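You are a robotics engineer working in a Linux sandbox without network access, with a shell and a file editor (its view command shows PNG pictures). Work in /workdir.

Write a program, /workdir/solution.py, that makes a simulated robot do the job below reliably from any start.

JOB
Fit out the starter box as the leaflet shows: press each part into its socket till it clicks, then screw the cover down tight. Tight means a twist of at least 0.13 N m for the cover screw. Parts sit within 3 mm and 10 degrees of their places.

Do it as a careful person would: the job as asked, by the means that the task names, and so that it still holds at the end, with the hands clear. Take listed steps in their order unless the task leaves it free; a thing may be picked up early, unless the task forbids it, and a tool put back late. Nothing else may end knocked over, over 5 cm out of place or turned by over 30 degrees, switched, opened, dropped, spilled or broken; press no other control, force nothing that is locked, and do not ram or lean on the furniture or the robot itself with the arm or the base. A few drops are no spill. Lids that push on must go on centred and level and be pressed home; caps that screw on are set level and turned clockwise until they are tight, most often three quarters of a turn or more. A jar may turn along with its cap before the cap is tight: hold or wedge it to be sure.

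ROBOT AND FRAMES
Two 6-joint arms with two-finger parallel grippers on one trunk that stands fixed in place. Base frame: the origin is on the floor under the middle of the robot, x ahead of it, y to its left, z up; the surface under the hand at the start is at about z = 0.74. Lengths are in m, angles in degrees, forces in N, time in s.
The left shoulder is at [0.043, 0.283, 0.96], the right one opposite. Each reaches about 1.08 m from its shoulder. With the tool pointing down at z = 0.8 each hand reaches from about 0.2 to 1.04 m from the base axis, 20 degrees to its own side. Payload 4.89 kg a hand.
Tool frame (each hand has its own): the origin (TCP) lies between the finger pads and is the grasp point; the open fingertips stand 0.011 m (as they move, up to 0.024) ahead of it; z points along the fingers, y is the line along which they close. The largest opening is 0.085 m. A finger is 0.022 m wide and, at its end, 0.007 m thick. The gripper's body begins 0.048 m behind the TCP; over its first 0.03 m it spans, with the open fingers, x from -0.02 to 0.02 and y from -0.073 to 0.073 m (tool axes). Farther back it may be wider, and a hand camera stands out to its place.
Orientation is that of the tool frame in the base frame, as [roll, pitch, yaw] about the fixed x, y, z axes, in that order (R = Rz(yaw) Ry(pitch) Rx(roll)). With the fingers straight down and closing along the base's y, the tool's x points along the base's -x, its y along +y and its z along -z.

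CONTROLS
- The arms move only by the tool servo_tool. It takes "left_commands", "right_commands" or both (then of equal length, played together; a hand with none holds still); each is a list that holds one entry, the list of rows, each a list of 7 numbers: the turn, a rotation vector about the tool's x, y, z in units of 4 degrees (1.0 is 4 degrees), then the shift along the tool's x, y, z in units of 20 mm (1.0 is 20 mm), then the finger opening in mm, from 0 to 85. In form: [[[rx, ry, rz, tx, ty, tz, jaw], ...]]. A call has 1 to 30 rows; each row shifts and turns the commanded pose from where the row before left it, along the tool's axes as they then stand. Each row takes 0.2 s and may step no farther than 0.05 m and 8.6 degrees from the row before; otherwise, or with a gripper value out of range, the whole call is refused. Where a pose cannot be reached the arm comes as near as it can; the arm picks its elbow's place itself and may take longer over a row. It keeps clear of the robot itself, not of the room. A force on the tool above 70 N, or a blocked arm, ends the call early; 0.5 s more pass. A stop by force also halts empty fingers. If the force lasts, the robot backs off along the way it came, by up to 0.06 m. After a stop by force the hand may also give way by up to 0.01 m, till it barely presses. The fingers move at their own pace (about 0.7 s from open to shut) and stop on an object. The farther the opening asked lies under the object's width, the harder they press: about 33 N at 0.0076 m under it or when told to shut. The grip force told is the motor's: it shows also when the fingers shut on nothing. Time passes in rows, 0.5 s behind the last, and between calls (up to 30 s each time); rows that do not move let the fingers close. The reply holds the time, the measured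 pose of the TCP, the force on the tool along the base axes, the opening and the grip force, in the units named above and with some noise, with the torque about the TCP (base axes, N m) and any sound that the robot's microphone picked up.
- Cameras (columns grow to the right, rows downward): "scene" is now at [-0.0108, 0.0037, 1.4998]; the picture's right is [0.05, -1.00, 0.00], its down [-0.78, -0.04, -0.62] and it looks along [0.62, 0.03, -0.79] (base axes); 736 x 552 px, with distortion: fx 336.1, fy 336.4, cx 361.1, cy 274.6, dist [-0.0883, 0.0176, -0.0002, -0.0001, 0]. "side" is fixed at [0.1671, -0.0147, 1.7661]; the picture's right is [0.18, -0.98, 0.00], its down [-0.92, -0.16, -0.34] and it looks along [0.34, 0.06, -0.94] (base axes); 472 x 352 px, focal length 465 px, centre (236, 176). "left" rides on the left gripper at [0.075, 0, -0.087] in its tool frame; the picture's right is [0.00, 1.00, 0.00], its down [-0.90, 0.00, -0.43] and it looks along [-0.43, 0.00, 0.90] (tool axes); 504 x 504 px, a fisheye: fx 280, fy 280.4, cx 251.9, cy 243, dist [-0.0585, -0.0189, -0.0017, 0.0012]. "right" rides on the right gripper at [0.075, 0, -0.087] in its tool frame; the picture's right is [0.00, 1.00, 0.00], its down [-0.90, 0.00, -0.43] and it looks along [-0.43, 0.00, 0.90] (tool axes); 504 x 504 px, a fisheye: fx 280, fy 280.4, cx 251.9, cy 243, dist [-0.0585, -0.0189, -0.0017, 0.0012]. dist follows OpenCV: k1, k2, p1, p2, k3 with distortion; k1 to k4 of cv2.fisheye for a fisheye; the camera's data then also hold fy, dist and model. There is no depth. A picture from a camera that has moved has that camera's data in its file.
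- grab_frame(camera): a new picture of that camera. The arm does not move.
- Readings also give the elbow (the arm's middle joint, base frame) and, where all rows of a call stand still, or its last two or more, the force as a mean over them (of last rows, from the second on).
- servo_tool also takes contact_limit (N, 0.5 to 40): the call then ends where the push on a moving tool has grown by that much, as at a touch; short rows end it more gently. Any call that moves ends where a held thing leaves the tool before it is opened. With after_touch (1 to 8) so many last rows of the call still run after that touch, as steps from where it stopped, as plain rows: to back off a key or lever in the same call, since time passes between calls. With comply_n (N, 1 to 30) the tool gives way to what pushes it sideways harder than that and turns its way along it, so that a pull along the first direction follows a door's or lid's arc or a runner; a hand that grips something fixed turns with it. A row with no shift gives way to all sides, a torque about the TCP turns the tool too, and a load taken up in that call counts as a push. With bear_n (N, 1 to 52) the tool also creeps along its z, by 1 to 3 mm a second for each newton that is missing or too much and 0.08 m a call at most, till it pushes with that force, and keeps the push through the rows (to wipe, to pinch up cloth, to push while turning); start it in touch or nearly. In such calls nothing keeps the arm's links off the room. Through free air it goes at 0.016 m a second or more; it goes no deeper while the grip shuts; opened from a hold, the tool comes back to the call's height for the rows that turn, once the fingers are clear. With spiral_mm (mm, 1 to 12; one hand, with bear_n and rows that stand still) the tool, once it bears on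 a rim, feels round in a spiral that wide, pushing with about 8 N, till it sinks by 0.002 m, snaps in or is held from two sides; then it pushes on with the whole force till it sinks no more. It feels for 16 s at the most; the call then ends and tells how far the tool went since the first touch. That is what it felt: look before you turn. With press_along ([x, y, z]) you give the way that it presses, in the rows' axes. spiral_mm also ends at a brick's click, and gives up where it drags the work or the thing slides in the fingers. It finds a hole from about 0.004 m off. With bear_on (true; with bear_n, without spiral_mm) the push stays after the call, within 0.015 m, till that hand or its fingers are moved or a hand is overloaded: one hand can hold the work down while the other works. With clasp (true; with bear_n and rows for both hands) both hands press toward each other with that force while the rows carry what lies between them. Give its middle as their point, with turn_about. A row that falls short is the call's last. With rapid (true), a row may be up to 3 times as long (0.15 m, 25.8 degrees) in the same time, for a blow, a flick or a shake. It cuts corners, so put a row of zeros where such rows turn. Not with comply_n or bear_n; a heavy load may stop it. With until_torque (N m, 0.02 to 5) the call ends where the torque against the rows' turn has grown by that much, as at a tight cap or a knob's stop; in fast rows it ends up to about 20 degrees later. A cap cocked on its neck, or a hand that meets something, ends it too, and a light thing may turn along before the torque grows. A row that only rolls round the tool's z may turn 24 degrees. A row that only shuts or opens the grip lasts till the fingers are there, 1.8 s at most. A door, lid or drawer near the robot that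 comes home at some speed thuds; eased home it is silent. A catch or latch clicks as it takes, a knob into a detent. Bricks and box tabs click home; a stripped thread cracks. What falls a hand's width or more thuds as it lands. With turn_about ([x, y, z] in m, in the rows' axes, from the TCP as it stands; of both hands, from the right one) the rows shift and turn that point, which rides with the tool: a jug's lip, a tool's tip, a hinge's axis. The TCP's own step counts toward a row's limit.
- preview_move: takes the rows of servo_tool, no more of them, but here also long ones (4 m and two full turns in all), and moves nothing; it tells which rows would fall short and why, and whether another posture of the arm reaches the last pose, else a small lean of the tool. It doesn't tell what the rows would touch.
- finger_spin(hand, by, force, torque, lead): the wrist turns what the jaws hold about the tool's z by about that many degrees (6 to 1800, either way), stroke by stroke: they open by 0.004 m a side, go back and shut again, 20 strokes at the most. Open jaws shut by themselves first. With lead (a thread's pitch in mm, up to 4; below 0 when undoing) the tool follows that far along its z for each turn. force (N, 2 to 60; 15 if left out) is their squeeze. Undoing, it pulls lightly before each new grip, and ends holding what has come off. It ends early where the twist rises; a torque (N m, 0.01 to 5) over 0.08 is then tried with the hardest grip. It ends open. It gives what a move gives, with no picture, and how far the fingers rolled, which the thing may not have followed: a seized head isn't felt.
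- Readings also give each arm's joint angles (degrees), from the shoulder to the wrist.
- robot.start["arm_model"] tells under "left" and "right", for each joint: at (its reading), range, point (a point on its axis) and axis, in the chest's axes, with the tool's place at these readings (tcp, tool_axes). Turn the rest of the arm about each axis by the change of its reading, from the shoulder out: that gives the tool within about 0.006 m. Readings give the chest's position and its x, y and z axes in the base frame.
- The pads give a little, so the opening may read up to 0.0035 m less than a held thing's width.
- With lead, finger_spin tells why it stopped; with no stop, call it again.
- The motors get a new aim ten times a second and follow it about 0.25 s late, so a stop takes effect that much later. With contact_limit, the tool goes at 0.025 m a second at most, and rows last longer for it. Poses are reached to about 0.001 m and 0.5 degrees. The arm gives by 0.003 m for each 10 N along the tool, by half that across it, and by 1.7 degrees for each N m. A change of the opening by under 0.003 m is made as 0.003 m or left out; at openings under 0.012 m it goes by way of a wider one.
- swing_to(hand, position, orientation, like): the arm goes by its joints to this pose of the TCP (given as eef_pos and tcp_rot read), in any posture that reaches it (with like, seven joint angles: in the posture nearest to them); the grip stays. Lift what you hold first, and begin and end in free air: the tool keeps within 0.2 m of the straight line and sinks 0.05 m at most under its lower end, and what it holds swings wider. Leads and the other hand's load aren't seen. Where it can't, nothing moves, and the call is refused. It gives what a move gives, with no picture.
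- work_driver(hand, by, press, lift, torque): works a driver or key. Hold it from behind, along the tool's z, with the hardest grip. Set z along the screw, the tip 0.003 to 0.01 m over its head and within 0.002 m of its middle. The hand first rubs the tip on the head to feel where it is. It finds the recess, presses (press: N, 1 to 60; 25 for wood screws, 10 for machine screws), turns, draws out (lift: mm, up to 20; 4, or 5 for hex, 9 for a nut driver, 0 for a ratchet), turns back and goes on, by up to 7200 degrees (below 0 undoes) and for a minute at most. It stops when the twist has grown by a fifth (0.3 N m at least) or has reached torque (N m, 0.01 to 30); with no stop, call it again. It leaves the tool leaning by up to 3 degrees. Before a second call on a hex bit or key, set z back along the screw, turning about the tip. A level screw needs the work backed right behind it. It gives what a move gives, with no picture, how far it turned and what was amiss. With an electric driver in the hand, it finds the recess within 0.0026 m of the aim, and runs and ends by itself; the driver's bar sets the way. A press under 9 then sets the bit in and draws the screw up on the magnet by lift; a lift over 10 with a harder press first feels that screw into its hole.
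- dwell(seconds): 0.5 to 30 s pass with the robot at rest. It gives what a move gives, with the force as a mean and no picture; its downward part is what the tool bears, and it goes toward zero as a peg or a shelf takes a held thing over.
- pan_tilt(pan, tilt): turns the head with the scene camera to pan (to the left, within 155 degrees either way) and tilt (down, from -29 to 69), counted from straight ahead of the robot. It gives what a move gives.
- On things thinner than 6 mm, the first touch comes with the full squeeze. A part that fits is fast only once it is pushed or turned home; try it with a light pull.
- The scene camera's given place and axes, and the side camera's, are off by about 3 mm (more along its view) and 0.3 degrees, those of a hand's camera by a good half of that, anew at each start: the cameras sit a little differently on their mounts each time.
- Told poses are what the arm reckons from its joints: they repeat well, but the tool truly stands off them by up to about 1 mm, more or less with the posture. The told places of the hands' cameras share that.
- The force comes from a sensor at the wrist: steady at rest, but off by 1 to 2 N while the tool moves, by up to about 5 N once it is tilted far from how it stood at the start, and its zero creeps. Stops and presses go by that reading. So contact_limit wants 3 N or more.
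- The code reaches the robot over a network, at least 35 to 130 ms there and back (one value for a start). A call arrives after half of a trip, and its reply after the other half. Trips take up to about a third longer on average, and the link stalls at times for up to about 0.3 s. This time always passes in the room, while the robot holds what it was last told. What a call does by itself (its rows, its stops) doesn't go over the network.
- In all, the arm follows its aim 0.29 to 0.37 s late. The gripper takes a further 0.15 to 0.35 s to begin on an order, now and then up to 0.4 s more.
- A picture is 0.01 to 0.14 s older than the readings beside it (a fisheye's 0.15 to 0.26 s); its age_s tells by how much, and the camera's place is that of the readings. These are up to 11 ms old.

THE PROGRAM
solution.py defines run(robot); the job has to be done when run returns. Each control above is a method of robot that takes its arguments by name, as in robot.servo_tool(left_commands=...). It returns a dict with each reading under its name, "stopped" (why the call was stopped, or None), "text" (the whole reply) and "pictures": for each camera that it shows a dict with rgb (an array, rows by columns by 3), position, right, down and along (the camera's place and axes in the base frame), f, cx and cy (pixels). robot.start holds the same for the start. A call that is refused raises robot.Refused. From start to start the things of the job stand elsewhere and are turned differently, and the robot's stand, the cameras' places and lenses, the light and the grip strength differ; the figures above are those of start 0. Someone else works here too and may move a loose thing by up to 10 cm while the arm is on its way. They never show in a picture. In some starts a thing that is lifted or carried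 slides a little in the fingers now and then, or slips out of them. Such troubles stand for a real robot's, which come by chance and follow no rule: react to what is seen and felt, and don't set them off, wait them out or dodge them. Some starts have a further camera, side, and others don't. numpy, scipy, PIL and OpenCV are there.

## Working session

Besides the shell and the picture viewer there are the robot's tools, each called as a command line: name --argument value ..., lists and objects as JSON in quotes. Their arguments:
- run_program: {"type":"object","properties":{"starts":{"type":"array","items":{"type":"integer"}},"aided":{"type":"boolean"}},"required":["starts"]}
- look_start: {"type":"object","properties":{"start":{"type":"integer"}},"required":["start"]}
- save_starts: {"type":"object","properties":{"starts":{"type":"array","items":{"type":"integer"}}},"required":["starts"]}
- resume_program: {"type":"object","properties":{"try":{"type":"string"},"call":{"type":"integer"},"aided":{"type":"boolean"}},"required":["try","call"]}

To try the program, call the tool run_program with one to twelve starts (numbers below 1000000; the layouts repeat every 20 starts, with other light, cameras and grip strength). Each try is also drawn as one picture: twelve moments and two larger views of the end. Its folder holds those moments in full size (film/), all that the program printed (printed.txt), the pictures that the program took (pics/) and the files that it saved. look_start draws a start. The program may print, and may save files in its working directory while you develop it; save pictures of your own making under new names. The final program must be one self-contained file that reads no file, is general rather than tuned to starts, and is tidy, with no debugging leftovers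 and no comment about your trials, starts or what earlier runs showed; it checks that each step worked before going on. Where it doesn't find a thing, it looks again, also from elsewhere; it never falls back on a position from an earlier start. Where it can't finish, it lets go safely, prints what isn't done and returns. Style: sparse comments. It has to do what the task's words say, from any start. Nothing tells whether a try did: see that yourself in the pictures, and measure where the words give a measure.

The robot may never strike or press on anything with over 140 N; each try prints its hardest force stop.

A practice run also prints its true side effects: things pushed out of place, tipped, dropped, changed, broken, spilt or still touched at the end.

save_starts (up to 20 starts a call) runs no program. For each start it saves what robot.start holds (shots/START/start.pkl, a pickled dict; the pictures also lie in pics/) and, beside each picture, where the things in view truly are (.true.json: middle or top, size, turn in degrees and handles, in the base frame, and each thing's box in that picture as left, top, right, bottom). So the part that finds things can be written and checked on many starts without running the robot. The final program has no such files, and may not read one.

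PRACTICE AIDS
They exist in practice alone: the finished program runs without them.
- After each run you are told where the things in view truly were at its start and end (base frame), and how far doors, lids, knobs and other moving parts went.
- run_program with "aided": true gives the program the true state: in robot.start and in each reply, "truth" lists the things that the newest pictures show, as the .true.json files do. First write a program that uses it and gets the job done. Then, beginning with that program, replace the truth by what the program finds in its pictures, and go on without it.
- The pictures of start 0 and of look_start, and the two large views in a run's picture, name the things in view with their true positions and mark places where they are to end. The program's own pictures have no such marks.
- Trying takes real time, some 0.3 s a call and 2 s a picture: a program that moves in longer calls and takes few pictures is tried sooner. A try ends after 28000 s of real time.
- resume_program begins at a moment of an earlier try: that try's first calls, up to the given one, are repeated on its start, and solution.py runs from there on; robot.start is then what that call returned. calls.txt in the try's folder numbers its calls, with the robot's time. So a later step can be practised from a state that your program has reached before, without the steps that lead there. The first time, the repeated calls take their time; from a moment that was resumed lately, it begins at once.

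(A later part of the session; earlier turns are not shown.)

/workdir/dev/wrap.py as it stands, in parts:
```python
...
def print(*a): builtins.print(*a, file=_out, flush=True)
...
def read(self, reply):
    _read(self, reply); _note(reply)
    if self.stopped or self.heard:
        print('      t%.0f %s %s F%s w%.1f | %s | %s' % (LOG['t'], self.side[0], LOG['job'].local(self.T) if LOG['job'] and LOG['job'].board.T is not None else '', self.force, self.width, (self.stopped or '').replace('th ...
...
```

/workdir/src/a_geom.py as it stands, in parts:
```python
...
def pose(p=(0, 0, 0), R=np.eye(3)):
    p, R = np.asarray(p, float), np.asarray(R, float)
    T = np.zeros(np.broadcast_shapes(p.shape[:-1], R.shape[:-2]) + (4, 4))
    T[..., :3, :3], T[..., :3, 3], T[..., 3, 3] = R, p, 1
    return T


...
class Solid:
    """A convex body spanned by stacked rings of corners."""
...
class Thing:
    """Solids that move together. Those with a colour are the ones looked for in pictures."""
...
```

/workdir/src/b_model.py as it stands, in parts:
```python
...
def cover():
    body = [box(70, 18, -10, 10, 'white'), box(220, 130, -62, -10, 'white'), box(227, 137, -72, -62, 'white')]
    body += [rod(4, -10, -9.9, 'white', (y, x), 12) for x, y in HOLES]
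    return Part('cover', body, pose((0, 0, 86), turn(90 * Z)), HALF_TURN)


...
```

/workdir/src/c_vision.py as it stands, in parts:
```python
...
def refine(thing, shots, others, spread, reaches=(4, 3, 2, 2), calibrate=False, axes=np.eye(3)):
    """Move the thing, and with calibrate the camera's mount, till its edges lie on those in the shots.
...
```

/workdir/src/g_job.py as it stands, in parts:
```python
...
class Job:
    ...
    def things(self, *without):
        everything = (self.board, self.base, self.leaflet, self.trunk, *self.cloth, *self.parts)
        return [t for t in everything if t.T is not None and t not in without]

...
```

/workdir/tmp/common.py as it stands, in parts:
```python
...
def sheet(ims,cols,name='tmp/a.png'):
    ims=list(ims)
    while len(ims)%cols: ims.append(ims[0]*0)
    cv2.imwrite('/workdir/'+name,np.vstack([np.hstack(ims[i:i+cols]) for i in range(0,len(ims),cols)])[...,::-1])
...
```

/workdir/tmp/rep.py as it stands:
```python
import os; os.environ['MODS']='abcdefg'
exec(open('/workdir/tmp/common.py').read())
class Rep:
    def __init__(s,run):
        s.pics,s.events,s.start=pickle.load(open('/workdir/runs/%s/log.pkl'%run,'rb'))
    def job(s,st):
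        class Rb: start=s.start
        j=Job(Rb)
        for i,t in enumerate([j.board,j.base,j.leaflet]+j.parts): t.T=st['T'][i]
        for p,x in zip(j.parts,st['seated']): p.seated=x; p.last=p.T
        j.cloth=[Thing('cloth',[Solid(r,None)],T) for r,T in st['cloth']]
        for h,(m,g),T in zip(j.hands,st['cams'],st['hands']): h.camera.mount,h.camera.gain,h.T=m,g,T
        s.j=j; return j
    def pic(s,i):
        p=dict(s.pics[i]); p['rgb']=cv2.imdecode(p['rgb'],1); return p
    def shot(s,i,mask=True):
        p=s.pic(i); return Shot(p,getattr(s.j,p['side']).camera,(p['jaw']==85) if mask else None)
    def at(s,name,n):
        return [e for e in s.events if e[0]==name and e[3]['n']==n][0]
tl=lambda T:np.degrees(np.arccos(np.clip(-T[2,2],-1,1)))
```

View /workdir/start0/pics/000_side.png

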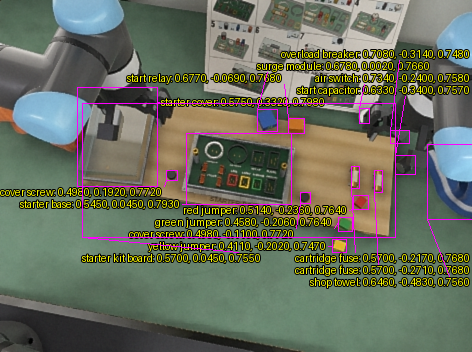

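```bash
cd /workdir && for k in 0 1 2 3; do echo == $k; awk '/surge module n/{f=1} f' runs/013_start$k/log.txt | cut -c1-200 | head -n 44; done
```

```text
== 0
  t1583 #149 identify surge module n4 True q0.68 ev1.33 [133.2 -42.9   8.9] up[-0. -1. -0.] err[-0.5  1.4  0. ] tilt 90/90 (1s)
  t1583 #149 choose w42 merit 12.3 tilt 0>0 up[ 0. -1.  0.] hold[0.  4.5 0. ] room 4.4 4.5 (1s)
  t1600 #150 pick_up w41.9 (0s)
      t1617 r [-174.7 -120.8   10. ] F[-1.2  0.5  0.8] w41.9 | stopped in row 5 (right hand): TOUCH; the commanded pose now | 
  t1638 #154 identify surge module n4 True q0.79 ev1.19 [-175.2 -119.8   -7.9] up[-0. -1.  0.] err[-0.6  0.2  0.1] tilt 90/90 (1s)
  t1638 #154 choose w36 merit 18.1 tilt 37>53 up[0. 0. 1.] hold[ 0.  -1.7  5.1] room 4.1 6.0 (1s)
  t1662 #155 pick_up w36.0 (0s)
      t1673 r [-175.7 -100.6   23.2] F[-2.1  1.   2.7] w36.0 | stopped in row 6 (right hand): TOUCH; the commanded pose now | 
  t1693 #159 identify surge module n4 True q0.76 ev1.22 [-175.2 -121.     4.1] up[0. 0. 1.] err[-0.6 -0.   0.2] tilt 0/0 (1s)
  t1693 #159 choose w36 merit 12.0 tilt 0>0 up[0. 0. 1.] hold[0. 0. 6.] room 6.0 4.0 (0s)
  t1719 #160 pick_up w36.0 (0s)
  t1730 #161 follow_base [-0.4 -0.3  0. ] | [ 29.7 -30.4 111.6] up[-0. -0.  1.] err[-0.1  0.5 -0.3] tilt 0/0 (0s)
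      t1738 r [ 30.  -74.6  69.3] F[-0.2  0.7  0.6] w36.0 | stopped in row 6 (right hand): TOUCH; the commanded pose now | 
  t1738 #161 bring_in off [ 0.3 -0.6  7.3] (0s)
      t1742 r [ 29.9 -73.9  62.2] F[-2.4 -0.3  2.4] w36.0 | stopped in row 6 (right hand): it sank and bears again, or i | snap
  t1745 #161 install SEATED (0s)
  t1770 #165 identify cover n4 True q0.76 ev0.00 [ 18.2 252.7  68.2] up[-0. -0.  1.] err[ 3.2 -2.5 -3.7] tilt 0/0 (3s)
  t1770 #165 choose w18 merit 12.6 tilt 0>0 up[0. 0. 1.] hold[ 0.   0.  -7.5] room 6.0 6.0 (0s)
cover: it has been moved
  t1801 #170 identify cover n4 True q0.76 ev0.00 [ 18.2 252.6  68.2] up[ 0. -0.  1.] err[ 3.2 -2.7 -3.8] tilt 0/0 (3s)
  t1801 #170 choose w18 merit 12.6 tilt 0>0 up[0. 0. 1.] hold[ 0.   0.  -7.5] room 6.0 6.0 (0s)
cover: it has been moved
  t1832 #175 identify cover n4 True q0.76 ev0.00 [ 17.9 252.6  68.4] up[ 0. -0.  1.] err[ 2.9 -2.6 -3.5] tilt 0/0 (3s)
  t1832 #175 choose w18 merit 12.5 tilt 0>0 up[0. 0. 1.] hold[ 0.   0.  -7.5] room 6.0 6.0 (0s)
cover: it has been moved
  t1863 #180 identify cover n4 True q0.76 ev0.00 [ 18.1 252.7  68.3] up[ 0. -0.  1.] err[ 3.2 -2.5 -3.6] tilt 0/0 (3s)
  t1863 #180 choose w18 merit 12.7 tilt 0>0 up[0. 0. 1.] hold[ 0.   0.  -7.5] room 6.0 6.0 (0s)
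cover: it has been moved
  t1894 #185 identify cover n4 True q0.76 ev0.00 [ 18.1 252.6  68.2] up[ 0. -0.  1.] err[ 3.1 -2.6 -3.7] tilt 0/0 (3s)
  t1894 #185 choose w18 merit 12.6 tilt 0>0 up[0. 0. 1.] hold[ 0.   0.  -7.5] room 6.0 6.0 (0s)
cover: it has been moved
  t1926 #190 identify cover n4 True q0.76 ev0.00 [ 18.  252.7  68.4] up[ 0. -0.  1.] err[ 3.1 -2.5 -3.5] tilt 0/0 (3s)
  t1926 #190 choose w18 merit 12.5 tilt 0>0 up[0. 0. 1.] hold[ 0.   0.  -7.5] room 6.0 6.0 (0s)
cover: it has been moved
  t1957 #195 identify cover n4 True q0.76 ev0.00 [ 18.  252.7  68.5] up[ 0. -0.  1.] err[ 3.  -2.5 -3.4] tilt 0/0 (3s)
  t1957 #195 choose w18 merit 12.6 tilt 0>0 up[0. 0. 1.] hold[ 0.   0.  -7.5] room 6.0 6.0 (0s)
cover: it has been moved
  t1988 #200 identify cover n4 True q0.76 ev0.00 [ 18.3 252.7  68.1] up[ 0. -0.  1.] err[ 3.4 -2.5 -3.9] tilt 0/0 (3s)
  t1988 #200 choose w18 merit 12.6 tilt 0>0 up[0. 0. 1.] hold[ 0.   0.  -7.5] room 6.0 6.0 (0s)
cover: it has been moved
  t2019 #205 identify cover n4 True q0.76 ev0.00 [ 17.9 252.8  68.3] up[ 0. -0.  1.] err[ 2.9 -2.5 -3.6] tilt 0/0 (3s)
  t2019 #205 choose w18 merit 12.6 tilt 0>0 up[0. 0. 1.] hold[ 0.   0.  -7.5] room 6.0 6.0 (0s)
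  t2042 #206 pick_up w18.2 (0s)
      t2060 l [ -0.1  -0.8 106.3] F[ 0.9 -0.5 -1.9] w18.2 | stopped in row 27 (left hand): TOUCH; the commanded pose now | 
== 1
  t1438 #139 identify surge module n4 True q0.75 ev1.33 [119.7 -95.9   9.1] up[-0. -1. -0.] err[ 0.   0.4 -0.2] tilt 90/90 (1s)
  t1438 #139 choose w42 merit 12.4 tilt 0>0 up[ 0. -1.  0.] hold[-0.   4.5  0. ] room 4.6 4.5 (1s)
  t1467 #140 pick_up w41.9 (0s)
      t1482 r [-174.1 -119.4    9.7] F[-0.5  0.5 -0.1] w41.9 | stopped in row 6 (right hand): TOUCH; the commanded pose now | 
  t1507 #144 identify surge module n4 True q0.78 ev1.20 [-174.4 -119.4   -7.8] up[ 0. -1.  0.] err[-0.  -0.3 -0.1] tilt 90/90 (1s)
  t1507 #144 choose w36 merit 18.1 tilt 37>53 up[0. 0. 1.] hold[ 0.  -1.7  5.1] room 4.3 6.0 (1s)
  t1529 #145 pick_up w36.0 (0s)
      t1541 r [-174.9 -100.7   23.5] F[-0.8 -0.3  2.5] w36.0 | stopped in row 6 (right hand): TOUCH; the commanded pose now | 
  t1562 #149 identify surge module n4 True q0.71 ev1.24 [-175.3 -120.3    4.2] up[-0. -0.  1.] err[ 0.  -0.3 -0.1] tilt 0/0 (1s)
  t1562 #149 choose w36 merit 12.1 tilt 0>0 up[0. 0. 1.] hold[0. 0. 6.] room 6.0 4.0 (0s)
  t1581 #150 pick_up w36.0 (0s)
  t1593 #151 follow_base [-0.3 -0.2  0. ] | [  30.1 -119.3  112.1] up[-0. -0.  1.] err[ 0.4 -0.  -0.2] tilt 0/0 (0s)
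      t1603 r [ 30.2 -75.2  68.7] F[ 0.1  0.5 -0.2] w36.0 | stopped in row 6 (right hand): TOUCH; the commanded pose now | 
  t1603 #151 bring_in off [ 0.5 -0.4  7.4] (0s)
      t1608 r [ 30.3 -75.   61.6] F[-1.5 -0.5  1.8] w36.0 | stopped in row 6 (right hand): it sank and bears again, or i | snap
  t1611 #151 install SEATED (0s)
  t1637 #155 identify cover n4 True q0.71 ev0.00 [ 24.8 243.1  71.6] up[-0. -0.  1.] err[-0.2 -1.7 -0.7] tilt 0/0 (3s)
  t1637 #155 choose w18 merit 12.6 tilt 0>0 up[0. 0. 1.] hold[ 0.   0.  -7.5] room 6.0 6.0 (0s)
  t1661 #156 pick_up w18.0 (0s)
      t1680 l [  0.3  -0.4 111.5] F[ 1.3 -0.4 -2.6] w18.0 | stopped in row 26 (left hand): TOUCH; the commanded pose now | 
  t1680 #156 bring_in off [ 0.6 -0.3  7.9] (0s)
      t1687 l [ -1.5   1.4 103.3] F[ 2.1 -1.6 -1.7] w18.0 | stopped in row 6 (left hand): it sank and bears again, or is | 
  t1690 #156 install SEATED (0s)
  t1708 #160 identify screw n4 True q0.52 ev0.00 [-47.  147.7  21.9] up[-0. -0.  1.] err[ 0.1  0.9 -1.4] tilt 0/0 (1s)
  t1708 #160 choose w21 merit 10.4 tilt 0>0 up[0. 0. 1.] hold[ 0.   0.  -7.5] room 5.5 6.0 (0s)
  t1734 #161 pick_up w21.6 (0s)
  t1738 #162 follow_base [-0.3 -0.2  0. ] | [ -1.1  52.5 169. ] up[ 0. -0.  1.] err[ 0.1  0.8 -2.3] tilt 0/1 (0s)
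      t1748 l [ -0.2  97.7 104.3] F[ 1.7 -0.1 -0.7] w21.6 | stopped in row 8 (left hand): TOUCH; the commanded pose now  | 
  t1748 #162 bring_in off [ 0.2  0.3 -1.7] (0s)
      t1910 l [ -0.2  98.1 100.2] F[1.2 0.  0. ] w32.4 | the twist at the wrist rose to the torque asked for | 
  t1911 #162 install SEATED (0s)
  t1938 #166 identify screw n4 True q0.50 ev0.00 [ -47.2 -154.8   23.1] up[ 0. -0.  1.] err[ 0.2  0.4 -0.1] tilt 0/0 (1s)
  t1938 #166 choose w21 merit 10.4 tilt 0>0 up[0. 0. 1.] hold[ 0.   0.  -7.5] room 5.3 6.0 (0s)
  t1955 #167 pick_up w21.6 (0s)
  t1957 #168 follow_base [-0.3 -0.2  0. ] | [ -12.7 -142.1  169.2] up[-0.  0.  1.] err[ 0.6  0.2 -0. ] tilt 0/0 (0s)
      t1967 r [ -0.  -98.2 105.7] F[-0.7  1.2 -0.7] w21.6 | stopped in row 8 (right hand): TOUCH; the commanded pose now | 
  t1967 #168 bring_in off [ 0.2 -0.3  0.1] (0s)
      t2137 r [ -0.4 -98.6 100.7] F[-0.5  0.  -1.6] w32.4 | the twist at the wrist rose to the torque asked for | 
  t2138 #168 install SEATED (0s)
== 2
  t1513 #138 identify surge module n4 True q0.74 ev1.11 [  97.5 -265.4    8.9] up[-0. -1. -0.] err[-0.2 -0.7 -0.1] tilt 90/90 (1s)
  t1528 #142 identify surge module n4 True q0.71 ev1.10 [  97.6 -265.4    8.9] up[-0. -1.  0.] err[-0.1 -0.7 -0.2] tilt 90/90 (1s)
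  t1528 #142 choose w36 merit 18.5 tilt 37>53 up[0. 0. 1.] hold[ 0.  -2.4  1.8] room 4.6 6.0 (1s)
  t1556 #143 pick_up w35.9 (0s)
      t1568 r [-174.4 -100.2   20.7] F[ 1.3 -2.1 -0.2] w35.9 | stopped in row 5 (right hand): TOUCH; the commanded pose now | 
  t1592 #147 identify surge module n4 True q0.69 ev0.77 [-174.6 -119.8    4. ] up[0. 0. 1.] err[-0.1 -0.6 -0.1] tilt 0/0 (1s)
  t1592 #147 choose w36 merit 12.1 tilt 0>0 up[0. 0. 1.] hold[0. 0. 6.] room 6.0 4.0 (0s)
  t1609 #148 pick_up w35.9 (0s)
  t1621 #149 follow_base [-0.2  0.1  0. ] | [ 29.8 -29.8 111.6] up[0. 0. 1.] err[-0.2 -0.5  7.5] tilt 0/0 (0s)
      t1629 r [ 29.4 -73.6  74.5] F[ 2.8  3.  -0.5] w35.9 | stopped in row 3 (right hand): TOUCH; the commanded pose now | 
  t1629 #149 bring_in off [-0.3  0.5 13.3] (0s)
      t1640 r [ 29.4 -72.6  68.5] F[ 2.  -2.3  3. ] w35.9 | stopped in row 6 (right hand): it sank and bears again, or i | snap
  t1642 #149 install SEATED (0s)
  t1668 #153 identify cover n4 True q0.69 ev0.00 [ 26.6 247.9  69.3] up[-0. -0.  1.] err[ 0.1  3.2 -2.7] tilt 0/0 (3s)
  t1668 #153 choose w18 merit 12.5 tilt 0>0 up[0. 0. 1.] hold[ 0.   0.  -7.5] room 6.0 6.0 (0s)
  t1691 #154 pick_up w17.9 (0s)
      t1710 l [  1.2   0.1 103.7] F[-1.2  0.2 -2. ] w17.9 | stopped in row 28 (left hand): TOUCH; the commanded pose now | 
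  t1710 #154 bring_in off [1.4 0.3 1.4] (0s)
  t1713 #154 install SEATED (0s)
  t1730 #158 identify screw n4 True q0.56 ev0.00 [-45.5 147.4  22.6] up[0. 0. 1.] err[ 0.5  0.3 -0.5] tilt 0/0 (1s)
  t1730 #158 choose w21 merit 10.2 tilt 0>0 up[0. 0. 1.] hold[ 0.   0.  -7.5] room 4.0 6.0 (0s)
  t1747 #159 pick_up w21.6 (0s)
  t1753 #160 follow_base [-0.2  0.1  0. ] | [ 42.5  87.  168.1] up[0. 0. 1.] err[-0.2  0.4 -1. ] tilt 0/0 (0s)
      t1762 l [  0.6  97.9 106.4] F[ 0.8 -0.3  1.2] w21.6 | stopped in row 8 (left hand): TOUCH; the commanded pose now  | 
  t1762 #160 bring_in off [ 0.3 -0.2 -0.7] (0s)
      t1920 l [  0.7  98.3 104.5] F[-0.1 -0.4  0. ] w32.5 | the twist at the wrist rose to the torque asked for | 
  t1922 #160 install NOT SEATED (0s)
  t1944 #164 identify screw n4 True q0.59 ev0.00 [ 0.7 98.2 84.1] up[-0. -0.  1.] err[ 1.   0.4 -0.9] tilt 0/0 (1s)
  t1944 #164 choose w21 merit 9.9 tilt 0>0 up[0. 0. 1.] hold[ 0.  0. -3.] room 5.1 6.0 (0s)
  t1969 #165 pick_up w21.6 (0s)
      t1975 l [  7.2 123.8 170.5] F[-0.9 -0.8 -0.4] w0.0 | stopped in row 28 (left hand): the held thing left the tool; | 
screw: it slipped out of the fingers
  t1995 #169 identify screw n4 False q0.08 ev0.00 none (5s)
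  t2024 #173 identify screw n4 True q0.66 ev0.00 [ -47.7 -154.6   22.2] up[-0.  0.  1.] err[-0.  -0.7 -0.9] tilt 0/0 (1s)
  t2024 #173 identify screw n0 False q0.00 ev0.00 none (0s)
  t2046 #177 identify screw n4 True q0.67 ev0.00 [ -48.  -154.2   22.5] up[-0. -0.  1.] err[-0.3 -0.3 -0.5] tilt 0/0 (1s)
  t2046 #177 identify screw n0 False q0.00 ev0.00 none (0s)
  t2068 #181 identify screw n4 True q0.64 ev0.00 [ -48.2 -154.3   22.4] up[-0.  0.  1.] err[-0.5 -0.4 -0.6] tilt 0/0 (1s)
  t2068 #181 identify screw n0 False q0.00 ev0.00 none (0s)
  t2090 #185 identify screw n4 True q0.67 ev0.00 [ -48.2 -154.3   22.4] up[-0.  0.  1.] err[-0.5 -0.4 -0.7] tilt 0/0 (1s)
  t2090 #185 identify screw n0 False q0.00 ev0.00 none (0s)
screw: it could not be made out
  t2112 #189 identify screw n4 True q0.62 ev0.00 [ -48.  -154.2   22.5] up[-0.  0.  1.] err[-0.3 -0.3 -0.6] tilt 0/0 (1s)
  t2112 #189 identify screw n0 False q0.00 ev0.00 none (0s)
== 3
  t1466 #142 identify surge module n4 True q0.61 ev1.15 [135.5 -45.    7.6] up[ 0. -1. -0.] err[ 0.  -0.1 -1.2] tilt 90/90 (1s)
  t1466 #142 choose w36 merit 16.4 tilt 38>53 up[0. 0. 1.] hold[ 0.  -7.8  2.2] room 4.2 3.9 (1s)
  t1485 #143 pick_up w36.1 (0s)
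      t1499 l [-174.9 -145.5   23.9] F[4.4 2.  0.1] w36.1 | stopped in row 5 (left hand): TOUCH; the commanded pose now  | 
  t1539 #147 identify surge module n4 True q0.77 ev1.26 [-175.3 -122.     4.3] up[-0. -0.  1.] err[-0.8  0.   0.5] tilt 0/0 (1s)
  t1539 #147 choose w36 merit 12.0 tilt 0>0 up[0. 0. 1.] hold[0. 0. 6.] room 6.0 4.0 (0s)
  t1552 #148 pick_up w36.1 (0s)
  t1556 #149 follow_base [-0.7 -0.4  0. ] | [  29.6 -119.6  112.6] up[ 0. -0.  1.] err[0.1 0.4 0.8] tilt 0/0 (0s)
      t1562 r [ 29.8 -74.2  70.5] F[0.6 0.1 0.4] w36.1 | stopped in row 6 (right hand): TOUCH; the commanded pose now | 
  t1562 #149 bring_in off [0.5 0.3 8. ] (0s)
      t1571 r [ 30.5 -70.5  62.8] F[-0.3  0.4  2.1] w36.1 | stopped in row 6 (right hand): it sank and bears again, or i | snap
  t1574 #149 install SEATED (0s)
  t1606 #153 identify cover n4 True q0.77 ev0.00 [ 25.  242.8  68. ] up[-0. -0.  1.] err[-0.4 -2.3 -3.9] tilt 0/0 (3s)
  t1606 #153 choose w18 merit 12.5 tilt 0>0 up[0. 0. 1.] hold[ 0.   0.  -7.5] room 6.0 6.0 (0s)
  t1630 #154 pick_up w17.9 (0s)
      t1649 l [ -0.7   0.2 106.5] F[ 2.2  1.4 -2.3] w17.9 | stopped in row 28 (left hand): TOUCH; the commanded pose now | 
  t1649 #154 bring_in off [-0.1  0.2  3.6] (0s)
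  t1672 #154 install SEATED (0s)
  t1690 #158 identify screw n4 True q0.58 ev0.00 [-46.7 147.2  21.3] up[0.1 0.  1. ] err[-0.7  0.  -1.5] tilt 4/0 (1s)
  t1690 #158 choose w21 merit 10.0 tilt 4>0 up[0. 0. 1.] hold[ 0.   0.  -7.5] room 5.5 6.0 (0s)
  t1708 #159 pick_up w21.7 (0s)
  t1716 #160 follow_base [-0.7 -0.4  0. ] | [ 43.2 109.3 168.6] up[0. 0. 1.] err[-0.2  0.3 -2.2] tilt 0/1 (0s)
      t1725 l [  0.1  97.2 110.2] F[1.1 0.8 1.2] w21.7 | stopped in row 7 (left hand): TOUCH; the commanded pose now  | 
  t1725 #160 bring_in off [ 0.6 -0.4  3.1] (0s)
      t1728 l [  0.1  97.9 104.7] F[1.3 1.1 1.1] w21.7 | stopped in row 6 (left hand): it sank and bears again, or is | 
      t1884 l [  0.1  98.1 102.4] F[1.  1.  0.9] w32.3 | the twist at the wrist rose to the torque asked for | 
  t1885 #160 install NOT SEATED (0s)
  t1908 #164 identify screw n4 True q0.58 ev0.00 [ 0.1 98.3 83.3] up[-0. -0.  1.] err[-0.4  0.3 -1.5] tilt 0/0 (1s)
  t1908 #164 choose w21 merit 10.0 tilt 0>0 up[0. 0. 1.] hold[ 0.  0. -3.] room 4.3 6.0 (0s)
  t1932 #165 pick_up w22.0 (0s)
  t1941 #166 follow_base [-0.7 -0.4  0. ] | [ -0.6 142.5 169.3] up[0. 0. 1.] err[-0.1 -5.7  2.5] tilt 1/25 (0s)
      t1946 l [ -0.3  97.4 119. ] F[ 4.4  0.1 -9.9] w21.7 | stopped in row 5 (left hand): TOUCH; the commanded pose now  | 
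  t1946 #166 bring_in off [ 0.4 -0.3  7.9] (0s)
      t1952 l [  0.8  97.6 117.6] F[-0.7  1.  -4.4] w21.7 | stopped in row 6 (left hand): it sank and bears again, or is | 
      t1968 l [  1.1  97.9 117.7] F[1.5 0.7 1.1] w32.3 | the twist at the wrist rose to the torque asked for | 
  t1969 #166 install NOT SEATED (0s)
  t1991 #170 identify screw n4 True q0.26 ev0.20 [ 0.5 98.2 89.4] up[ 0.  1. -0.] err[ 7.7 -2.2  5.6] tilt 90/2 (1s)
  t1991 #170 choose w21 merit 8.6 tilt 45>45 up[0. 0. 1.] hold[-0.  -1.1 -1.1] room 4.5 5.2 (0s)
  t2012 #171 pick_up w22.4 (0s)
      t2016 l [-17.9  86.8 147. ] F[1.6 1.9 1.4] w0.0 | stopped in row 15 (left hand): the held thing left the tool; | 
screw: it slipped out of the fingers
  t2035 #175 identify screw n4 False q0.06 ev0.00 none (5s)
  t2069 #179 identify screw n4 True q0.71 ev0.00 [ -47.  -154.7   22.5] up[-0. -0.  1.] err[-0.5  0.3 -0.3] tilt 0/0 (1s)
  t2069 #179 identify screw n0 False q0.00 ev0.00 none (0s)
```

```bash
cd /workdir && cat > tmp/t12.py <<'EOF'
exec(open('/workdir/tmp/rep.py').read())
r=Rep('013_start3'); e=r.at('identify',153); j=r.job(e[3])
t=[t for t in r.pics[152]['truth'] if t['name']=='starter cover'][0]; print(t)
ims=[]
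for i in range(149,153):
    s=r.shot(i); ims.append(np.clip(s.rgb*s.camera.gain,0,255).astype(np.uint8))
sheet([cv2.resize(i,None,fx=1.5,fy=1.5,interpolation=cv2.INTER_CUBIC) for i in ims],2)
EOF
python tmp/t12.py
```

```text
{'name': 'starter cover', 'centre': [0.57, 0.39, 0.798], 'size': [0.227, 0.137, 0.082], 'yaw': 0.0, 'tilt': 0, 'foot_top_z': [0.757, 0.839]}
```

View /workdir/tmp/a.png

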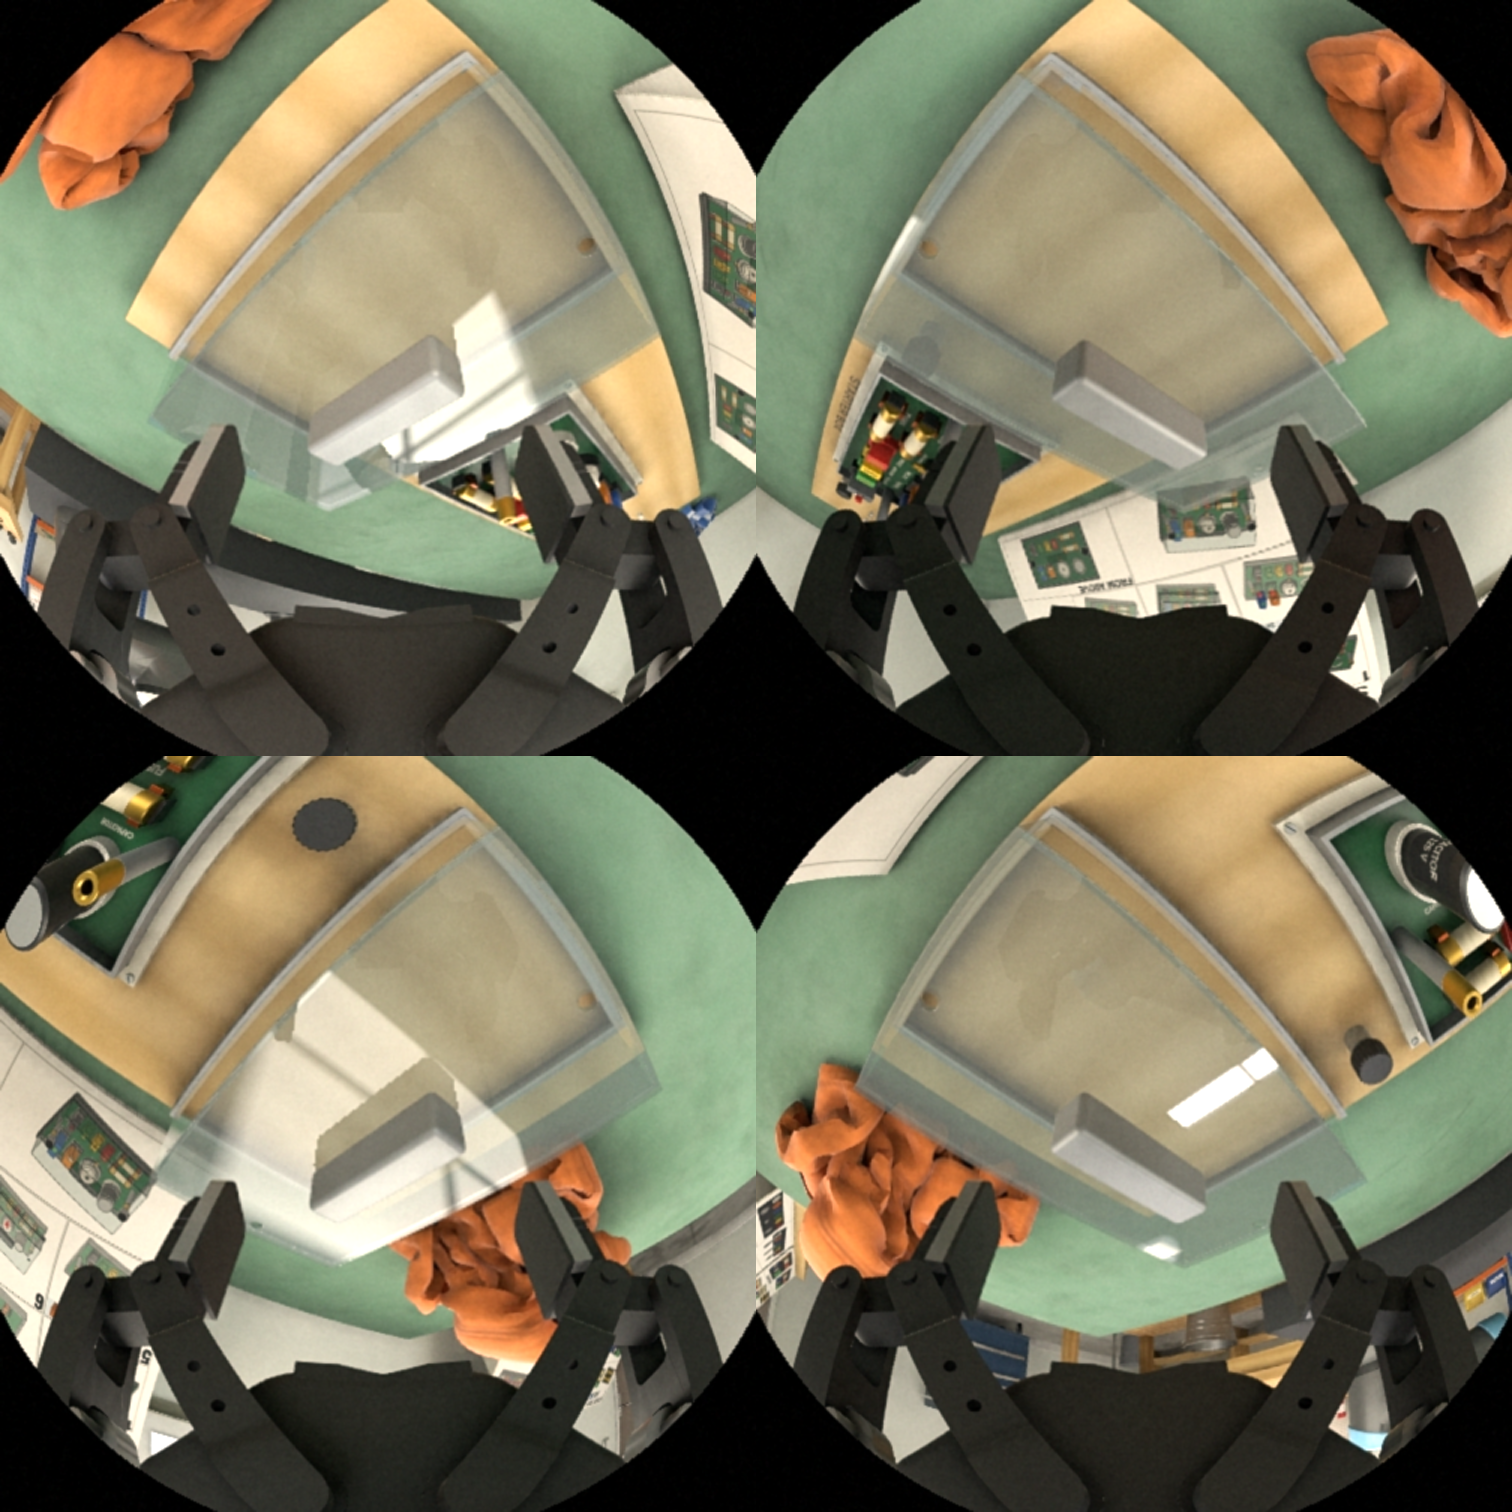

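```bash
cd /workdir && cat tmp/t10.py; cat tmp/both.sh; cat > tmp/t13.py <<'EOF'
exec(open('/workdir/tmp/rep.py').read())
def rounded(sx, sy, sz, r, colour):
    a = np.radians(np.arange(4)[:, None] * 90 + [0, 45, 90]).ravel()
    corners = np.repeat([[1, 1], [-1, 1], [-1, -1], [1, -1]], 3, 0) * (sx / 2 - r, sy / 2 - r)
    return Solid([np.c_[corners + r * np.cos(b) * np.c_[np.cos(a), np.sin(a)], [np.sign(b)*(sz / 2 - r) + r * np.sin(b)] * 12] for b in np.radians([-80,-45,-0.01,0.01,45,80])], colour)
sets=[]
for k in range(4):
    r=Rep('013_start%d'%k)
    e=[e for e in r.events if e[0]=='identify' and e[1]==[10]]
    for ev in e[:2]:
        j=r.job(ev[3]); n=ev[3]['n']
        t=[t for t in r.pics[n-1]['truth'] if t['name']=='starter cover'][0]
        sets.append(([r.shot(i) for i in range(n-4,n)],j.cover.T,t,j.things(j.cover)))
for rr in (0.5,1.5,2,2.5,3,4):
    h=Thing('h',[rounded(70,18,20,rr,'white')])
    print('r',rr)
    for shots,T0,t,oth in sets:
        c=np.array(t['centre'])*1000+[0,0,31]
        res=[]
        for dx in (-6,-3,0,3,6):
            h.T=T0@pose((dx,0,2))
            res.append((refine(h,shots,[],[3,3,3,0,0,2],(6,4,3,2,2)),h.T))
        sh,T=max(res,key=lambda x:x[0])
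        print('  %.2f'%sh,T[:3,3]-c,'yaw %.1f'%((np.degrees(np.arctan2(T[1,0],T[0,0]))-t['yaw']+90)%180-90), T0[:3,3]-c)
EOF
python tmp/t13.py
```

```text
exec(open('tmp/common.py').read())
cals=pickle.load(open('tmp/cals.pkl','rb'))
yaw=lambda T:np.degrees(np.arctan2(T[1,0],T[0,0]))
ims=[]
for k in map(int,sys.argv[1:]):
    A,L,S,T,O=load(k); t0=time.time()
    sc=[Shot(A[-1],Camera())]
    balance(sc,grid(np.arange(260,380,10),np.arange(-200,200,20),[740]),[],'table')
    board=Thing('board',board_solids(),pose((600,50,757)))
    sh=scan(board,sc,(160,240,18),20)
    s='%2d board %s %.1f %.2f'%(k,(board.T[:3,3]-O)[:2].round(1),yaw(board.T),sh)
    lf=T['starter box leaflet']; leaf=Thing('leaflet',leaflet_solids(),board.T@pose((290,0,TABLE)))
    err=lambda:((leaf.T[:2,3]-np.array(lf['centre'][:2])*1000).round(),round(yaw(leaf.T)-lf['yaw']-90,1))
    scan(leaf,sc,(45,135,10),15); s+=' leaf %s %s'%err()
    cam=Camera(); cam.mount,cam.gain,B=cals[k,0]; shots=[Shot(p,cam,True) for p in A[:11]]
    sh=scan(leaf,shots,(30,30,6),10); s+=' %s %s'%err()+' %.2f'%sh
    if k%10<4:
        leaf.T=pose(np.r_[np.array(lf['centre'][:2])*1000,740],turn(Z*(lf['yaw']+90)))
        ims+=[crop(x,place(leaf.T,[[-60,0,50]])[0],600,400,[leaf]) for x in (sc[0],shots[5])]
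    cam=Camera(); cam.mount,cam.gain,B=cals[k,1]; shots=[Shot(p,cam,True) for p in L[:3]]
    c=cover(); c.T=B@pose((25+40,245-30,72),turn(12*Z)); scan(c,shots,(110,110,30),10); sh=settle(c,shots,[])
    ct=[t for p in L for t in p['truth'] if t['name']=='starter cover'][0]
    s+=' cover %s %.1f %.2f m%.2f'%((c.T[:3,3]-np.array(ct['centre'])*1000-[0,0,31]).round(1),yaw(c.T)-ct['yaw'],sh,match(c,shots,[]))
    print(s,'%.0fs'%(time.time()-t0),flush=True)
sheet(ims,4,'tmp/g%s.png'%sys.argv[1])
export OMP_NUM_THREADS=1 OPENBLAS_NUM_THREADS=1; python $1 0 1 2 3 4 5 6 7 8 9 > tmp/o1 2>&1 & python $1 10 11 12 13 14 15 16 17 18 19 >tmp/o2 2>&1; wait; cat tmp/o1 tmp/o2
python -c "
import cv2,numpy as np
cv2.imwrite('tmp/a.png',np.vstack([cv2.imread('tmp/g0.png'),cv2.imread('tmp/g10.png')]))"
r 0.5
  0.33 [ 0.14 -0.18 -2.  ] yaw 0.3 [-0.07 -0.26 -2.13]
  0.32 [-1.29 -0.87 -1.48] yaw 1.2 [ 3.23 -2.51 -3.7 ]
  0.36 [-0.38  1.25 -3.02] yaw 0.4 [-0.1   0.85 -2.91]
  0.31 [ 1.24  1.49 -1.58] yaw 0.2 [-0.18 -1.71 -0.68]
  0.33 [-0.18  0.76 -2.02] yaw 0.7 [ 0.09  0.62 -1.93]
  0.36 [ 1.14  1.46 -0.67] yaw 0.1 [ 0.13  3.17 -2.74]
  0.32 [-0.7   0.19 -2.56] yaw 0.6 [-0.3   0.3  -2.58]
  0.34 [-1.56  0.52 -2.1 ] yaw -0.3 [-0.39 -2.25 -3.87]
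r 1.5
  0.47 [-0.13 -0.26 -1.11] yaw 0.3 [-0.07 -0.26 -2.13]
  0.47 [ 0.15  0.17 -0.73] yaw 1.0 [ 3.23 -2.51 -3.7 ]
  0.47 [ 0.21  1.23 -2.29] yaw 0.3 [-0.1   0.85 -2.91]
  0.44 [ 0.06  0.85 -1.66] yaw 0.6 [-0.18 -1.71 -0.68]
  0.43 [ 0.11  0.69 -1.18] yaw 0.4 [ 0.09  0.62 -1.93]
  0.52 [ 0.63  0.76 -0.59] yaw 0.3 [ 0.13  3.17 -2.74]
  0.46 [-0.39  0.27 -1.87] yaw 0.2 [-0.3   0.3  -2.58]
  0.55 [-0.08  0.64 -1.29] yaw -0.0 [-0.39 -2.25 -3.87]
r 2
  0.56 [-0.2  -0.27 -0.9 ] yaw 0.5 [-0.07 -0.26 -2.13]
  0.61 [-0.09  0.05 -0.82] yaw 0.9 [ 3.23 -2.51 -3.7 ]
  0.54 [ 0.25  1.08 -2.09] yaw 0.2 [-0.1   0.85 -2.91]
  0.55 [-0.05  0.7  -1.68] yaw 0.3 [-0.18 -1.71 -0.68]
  0.53 [ 0.17  0.67 -0.79] yaw 0.2 [ 0.09  0.62 -1.93]
  0.67 [ 0.42  0.6  -0.65] yaw 0.2 [ 0.13  3.17 -2.74]
  0.54 [-0.22  0.34 -1.69] yaw -0.1 [-0.3   0.3  -2.58]
  0.70 [-0.33  0.54 -1.28] yaw -0.2 [-0.39 -2.25 -3.87]
r 2.5
  0.58 [-0.26 -0.28 -0.8 ] yaw 0.5 [-0.07 -0.26 -2.13]
  0.69 [-0.18 -0.01 -0.8 ] yaw 0.6 [ 3.23 -2.51 -3.7 ]
  0.57 [ 0.16  1.03 -1.9 ] yaw 0.3 [-0.1   0.85 -2.91]
  0.58 [-0.07  0.69 -1.68] yaw 0.1 [-0.18 -1.71 -0.68]
  0.60 [ 0.28  0.64 -0.69] yaw 0.1 [ 0.09  0.62 -1.93]
  0.70 [ 0.3   0.51 -0.66] yaw -0.0 [ 0.13  3.17 -2.74]
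  0.57 [-0.15  0.3  -1.45] yaw -0.2 [-0.3   0.3  -2.58]
  0.69 [-0.29  0.5  -1.23] yaw -0.3 [-0.39 -2.25 -3.87]
r 3
  0.55 [-0.35 -0.47 -0.66] yaw 0.1 [-0.07 -0.26 -2.13]
  0.61 [-0.27 -0.01 -0.78] yaw 0.5 [ 3.23 -2.51 -3.7 ]
  0.53 [ 0.09  0.93 -1.77] yaw 0.2 [-0.1   0.85 -2.91]
  0.52 [ 0.01  0.72 -1.48] yaw 0.2 [-0.18 -1.71 -0.68]
  0.56 [ 0.3   0.52 -0.59] yaw -0.1 [ 0.09  0.62 -1.93]
  0.60 [ 0.12  0.28 -0.48] yaw -0.3 [ 0.13  3.17 -2.74]
  0.54 [-0.13  0.06 -1.45] yaw -0.3 [-0.3   0.3  -2.58]
  0.56 [-0.37  0.24 -1.15] yaw -0.3 [-0.39 -2.25 -3.87]
r 4
  0.45 [-0.38 -0.87 -0.73] yaw -0.3 [-0.07 -0.26 -2.13]
  0.37 [-0.72 -0.47 -0.05] yaw -0.1 [ 3.23 -2.51 -3.7 ]
  0.45 [ 0.18  0.29 -1.88] yaw 0.1 [-0.1   0.85 -2.91]
  0.40 [-0.65  0.28 -0.95] yaw -0.0 [-0.18 -1.71 -0.68]
  0.49 [ 0.52 -0.03 -0.58] yaw 0.1 [ 0.09  0.62 -1.93]
  0.44 [-0.65 -0.35 -0.34] yaw -0.4 [ 0.13  3.17 -2.74]
  0.46 [ 0.05 -0.27 -1.3 ] yaw -0.1 [-0.3   0.3  -2.58]
  0.45 [-0.86 -0.43 -0.98] yaw -0.7 [-0.39 -2.25 -3.87]
```

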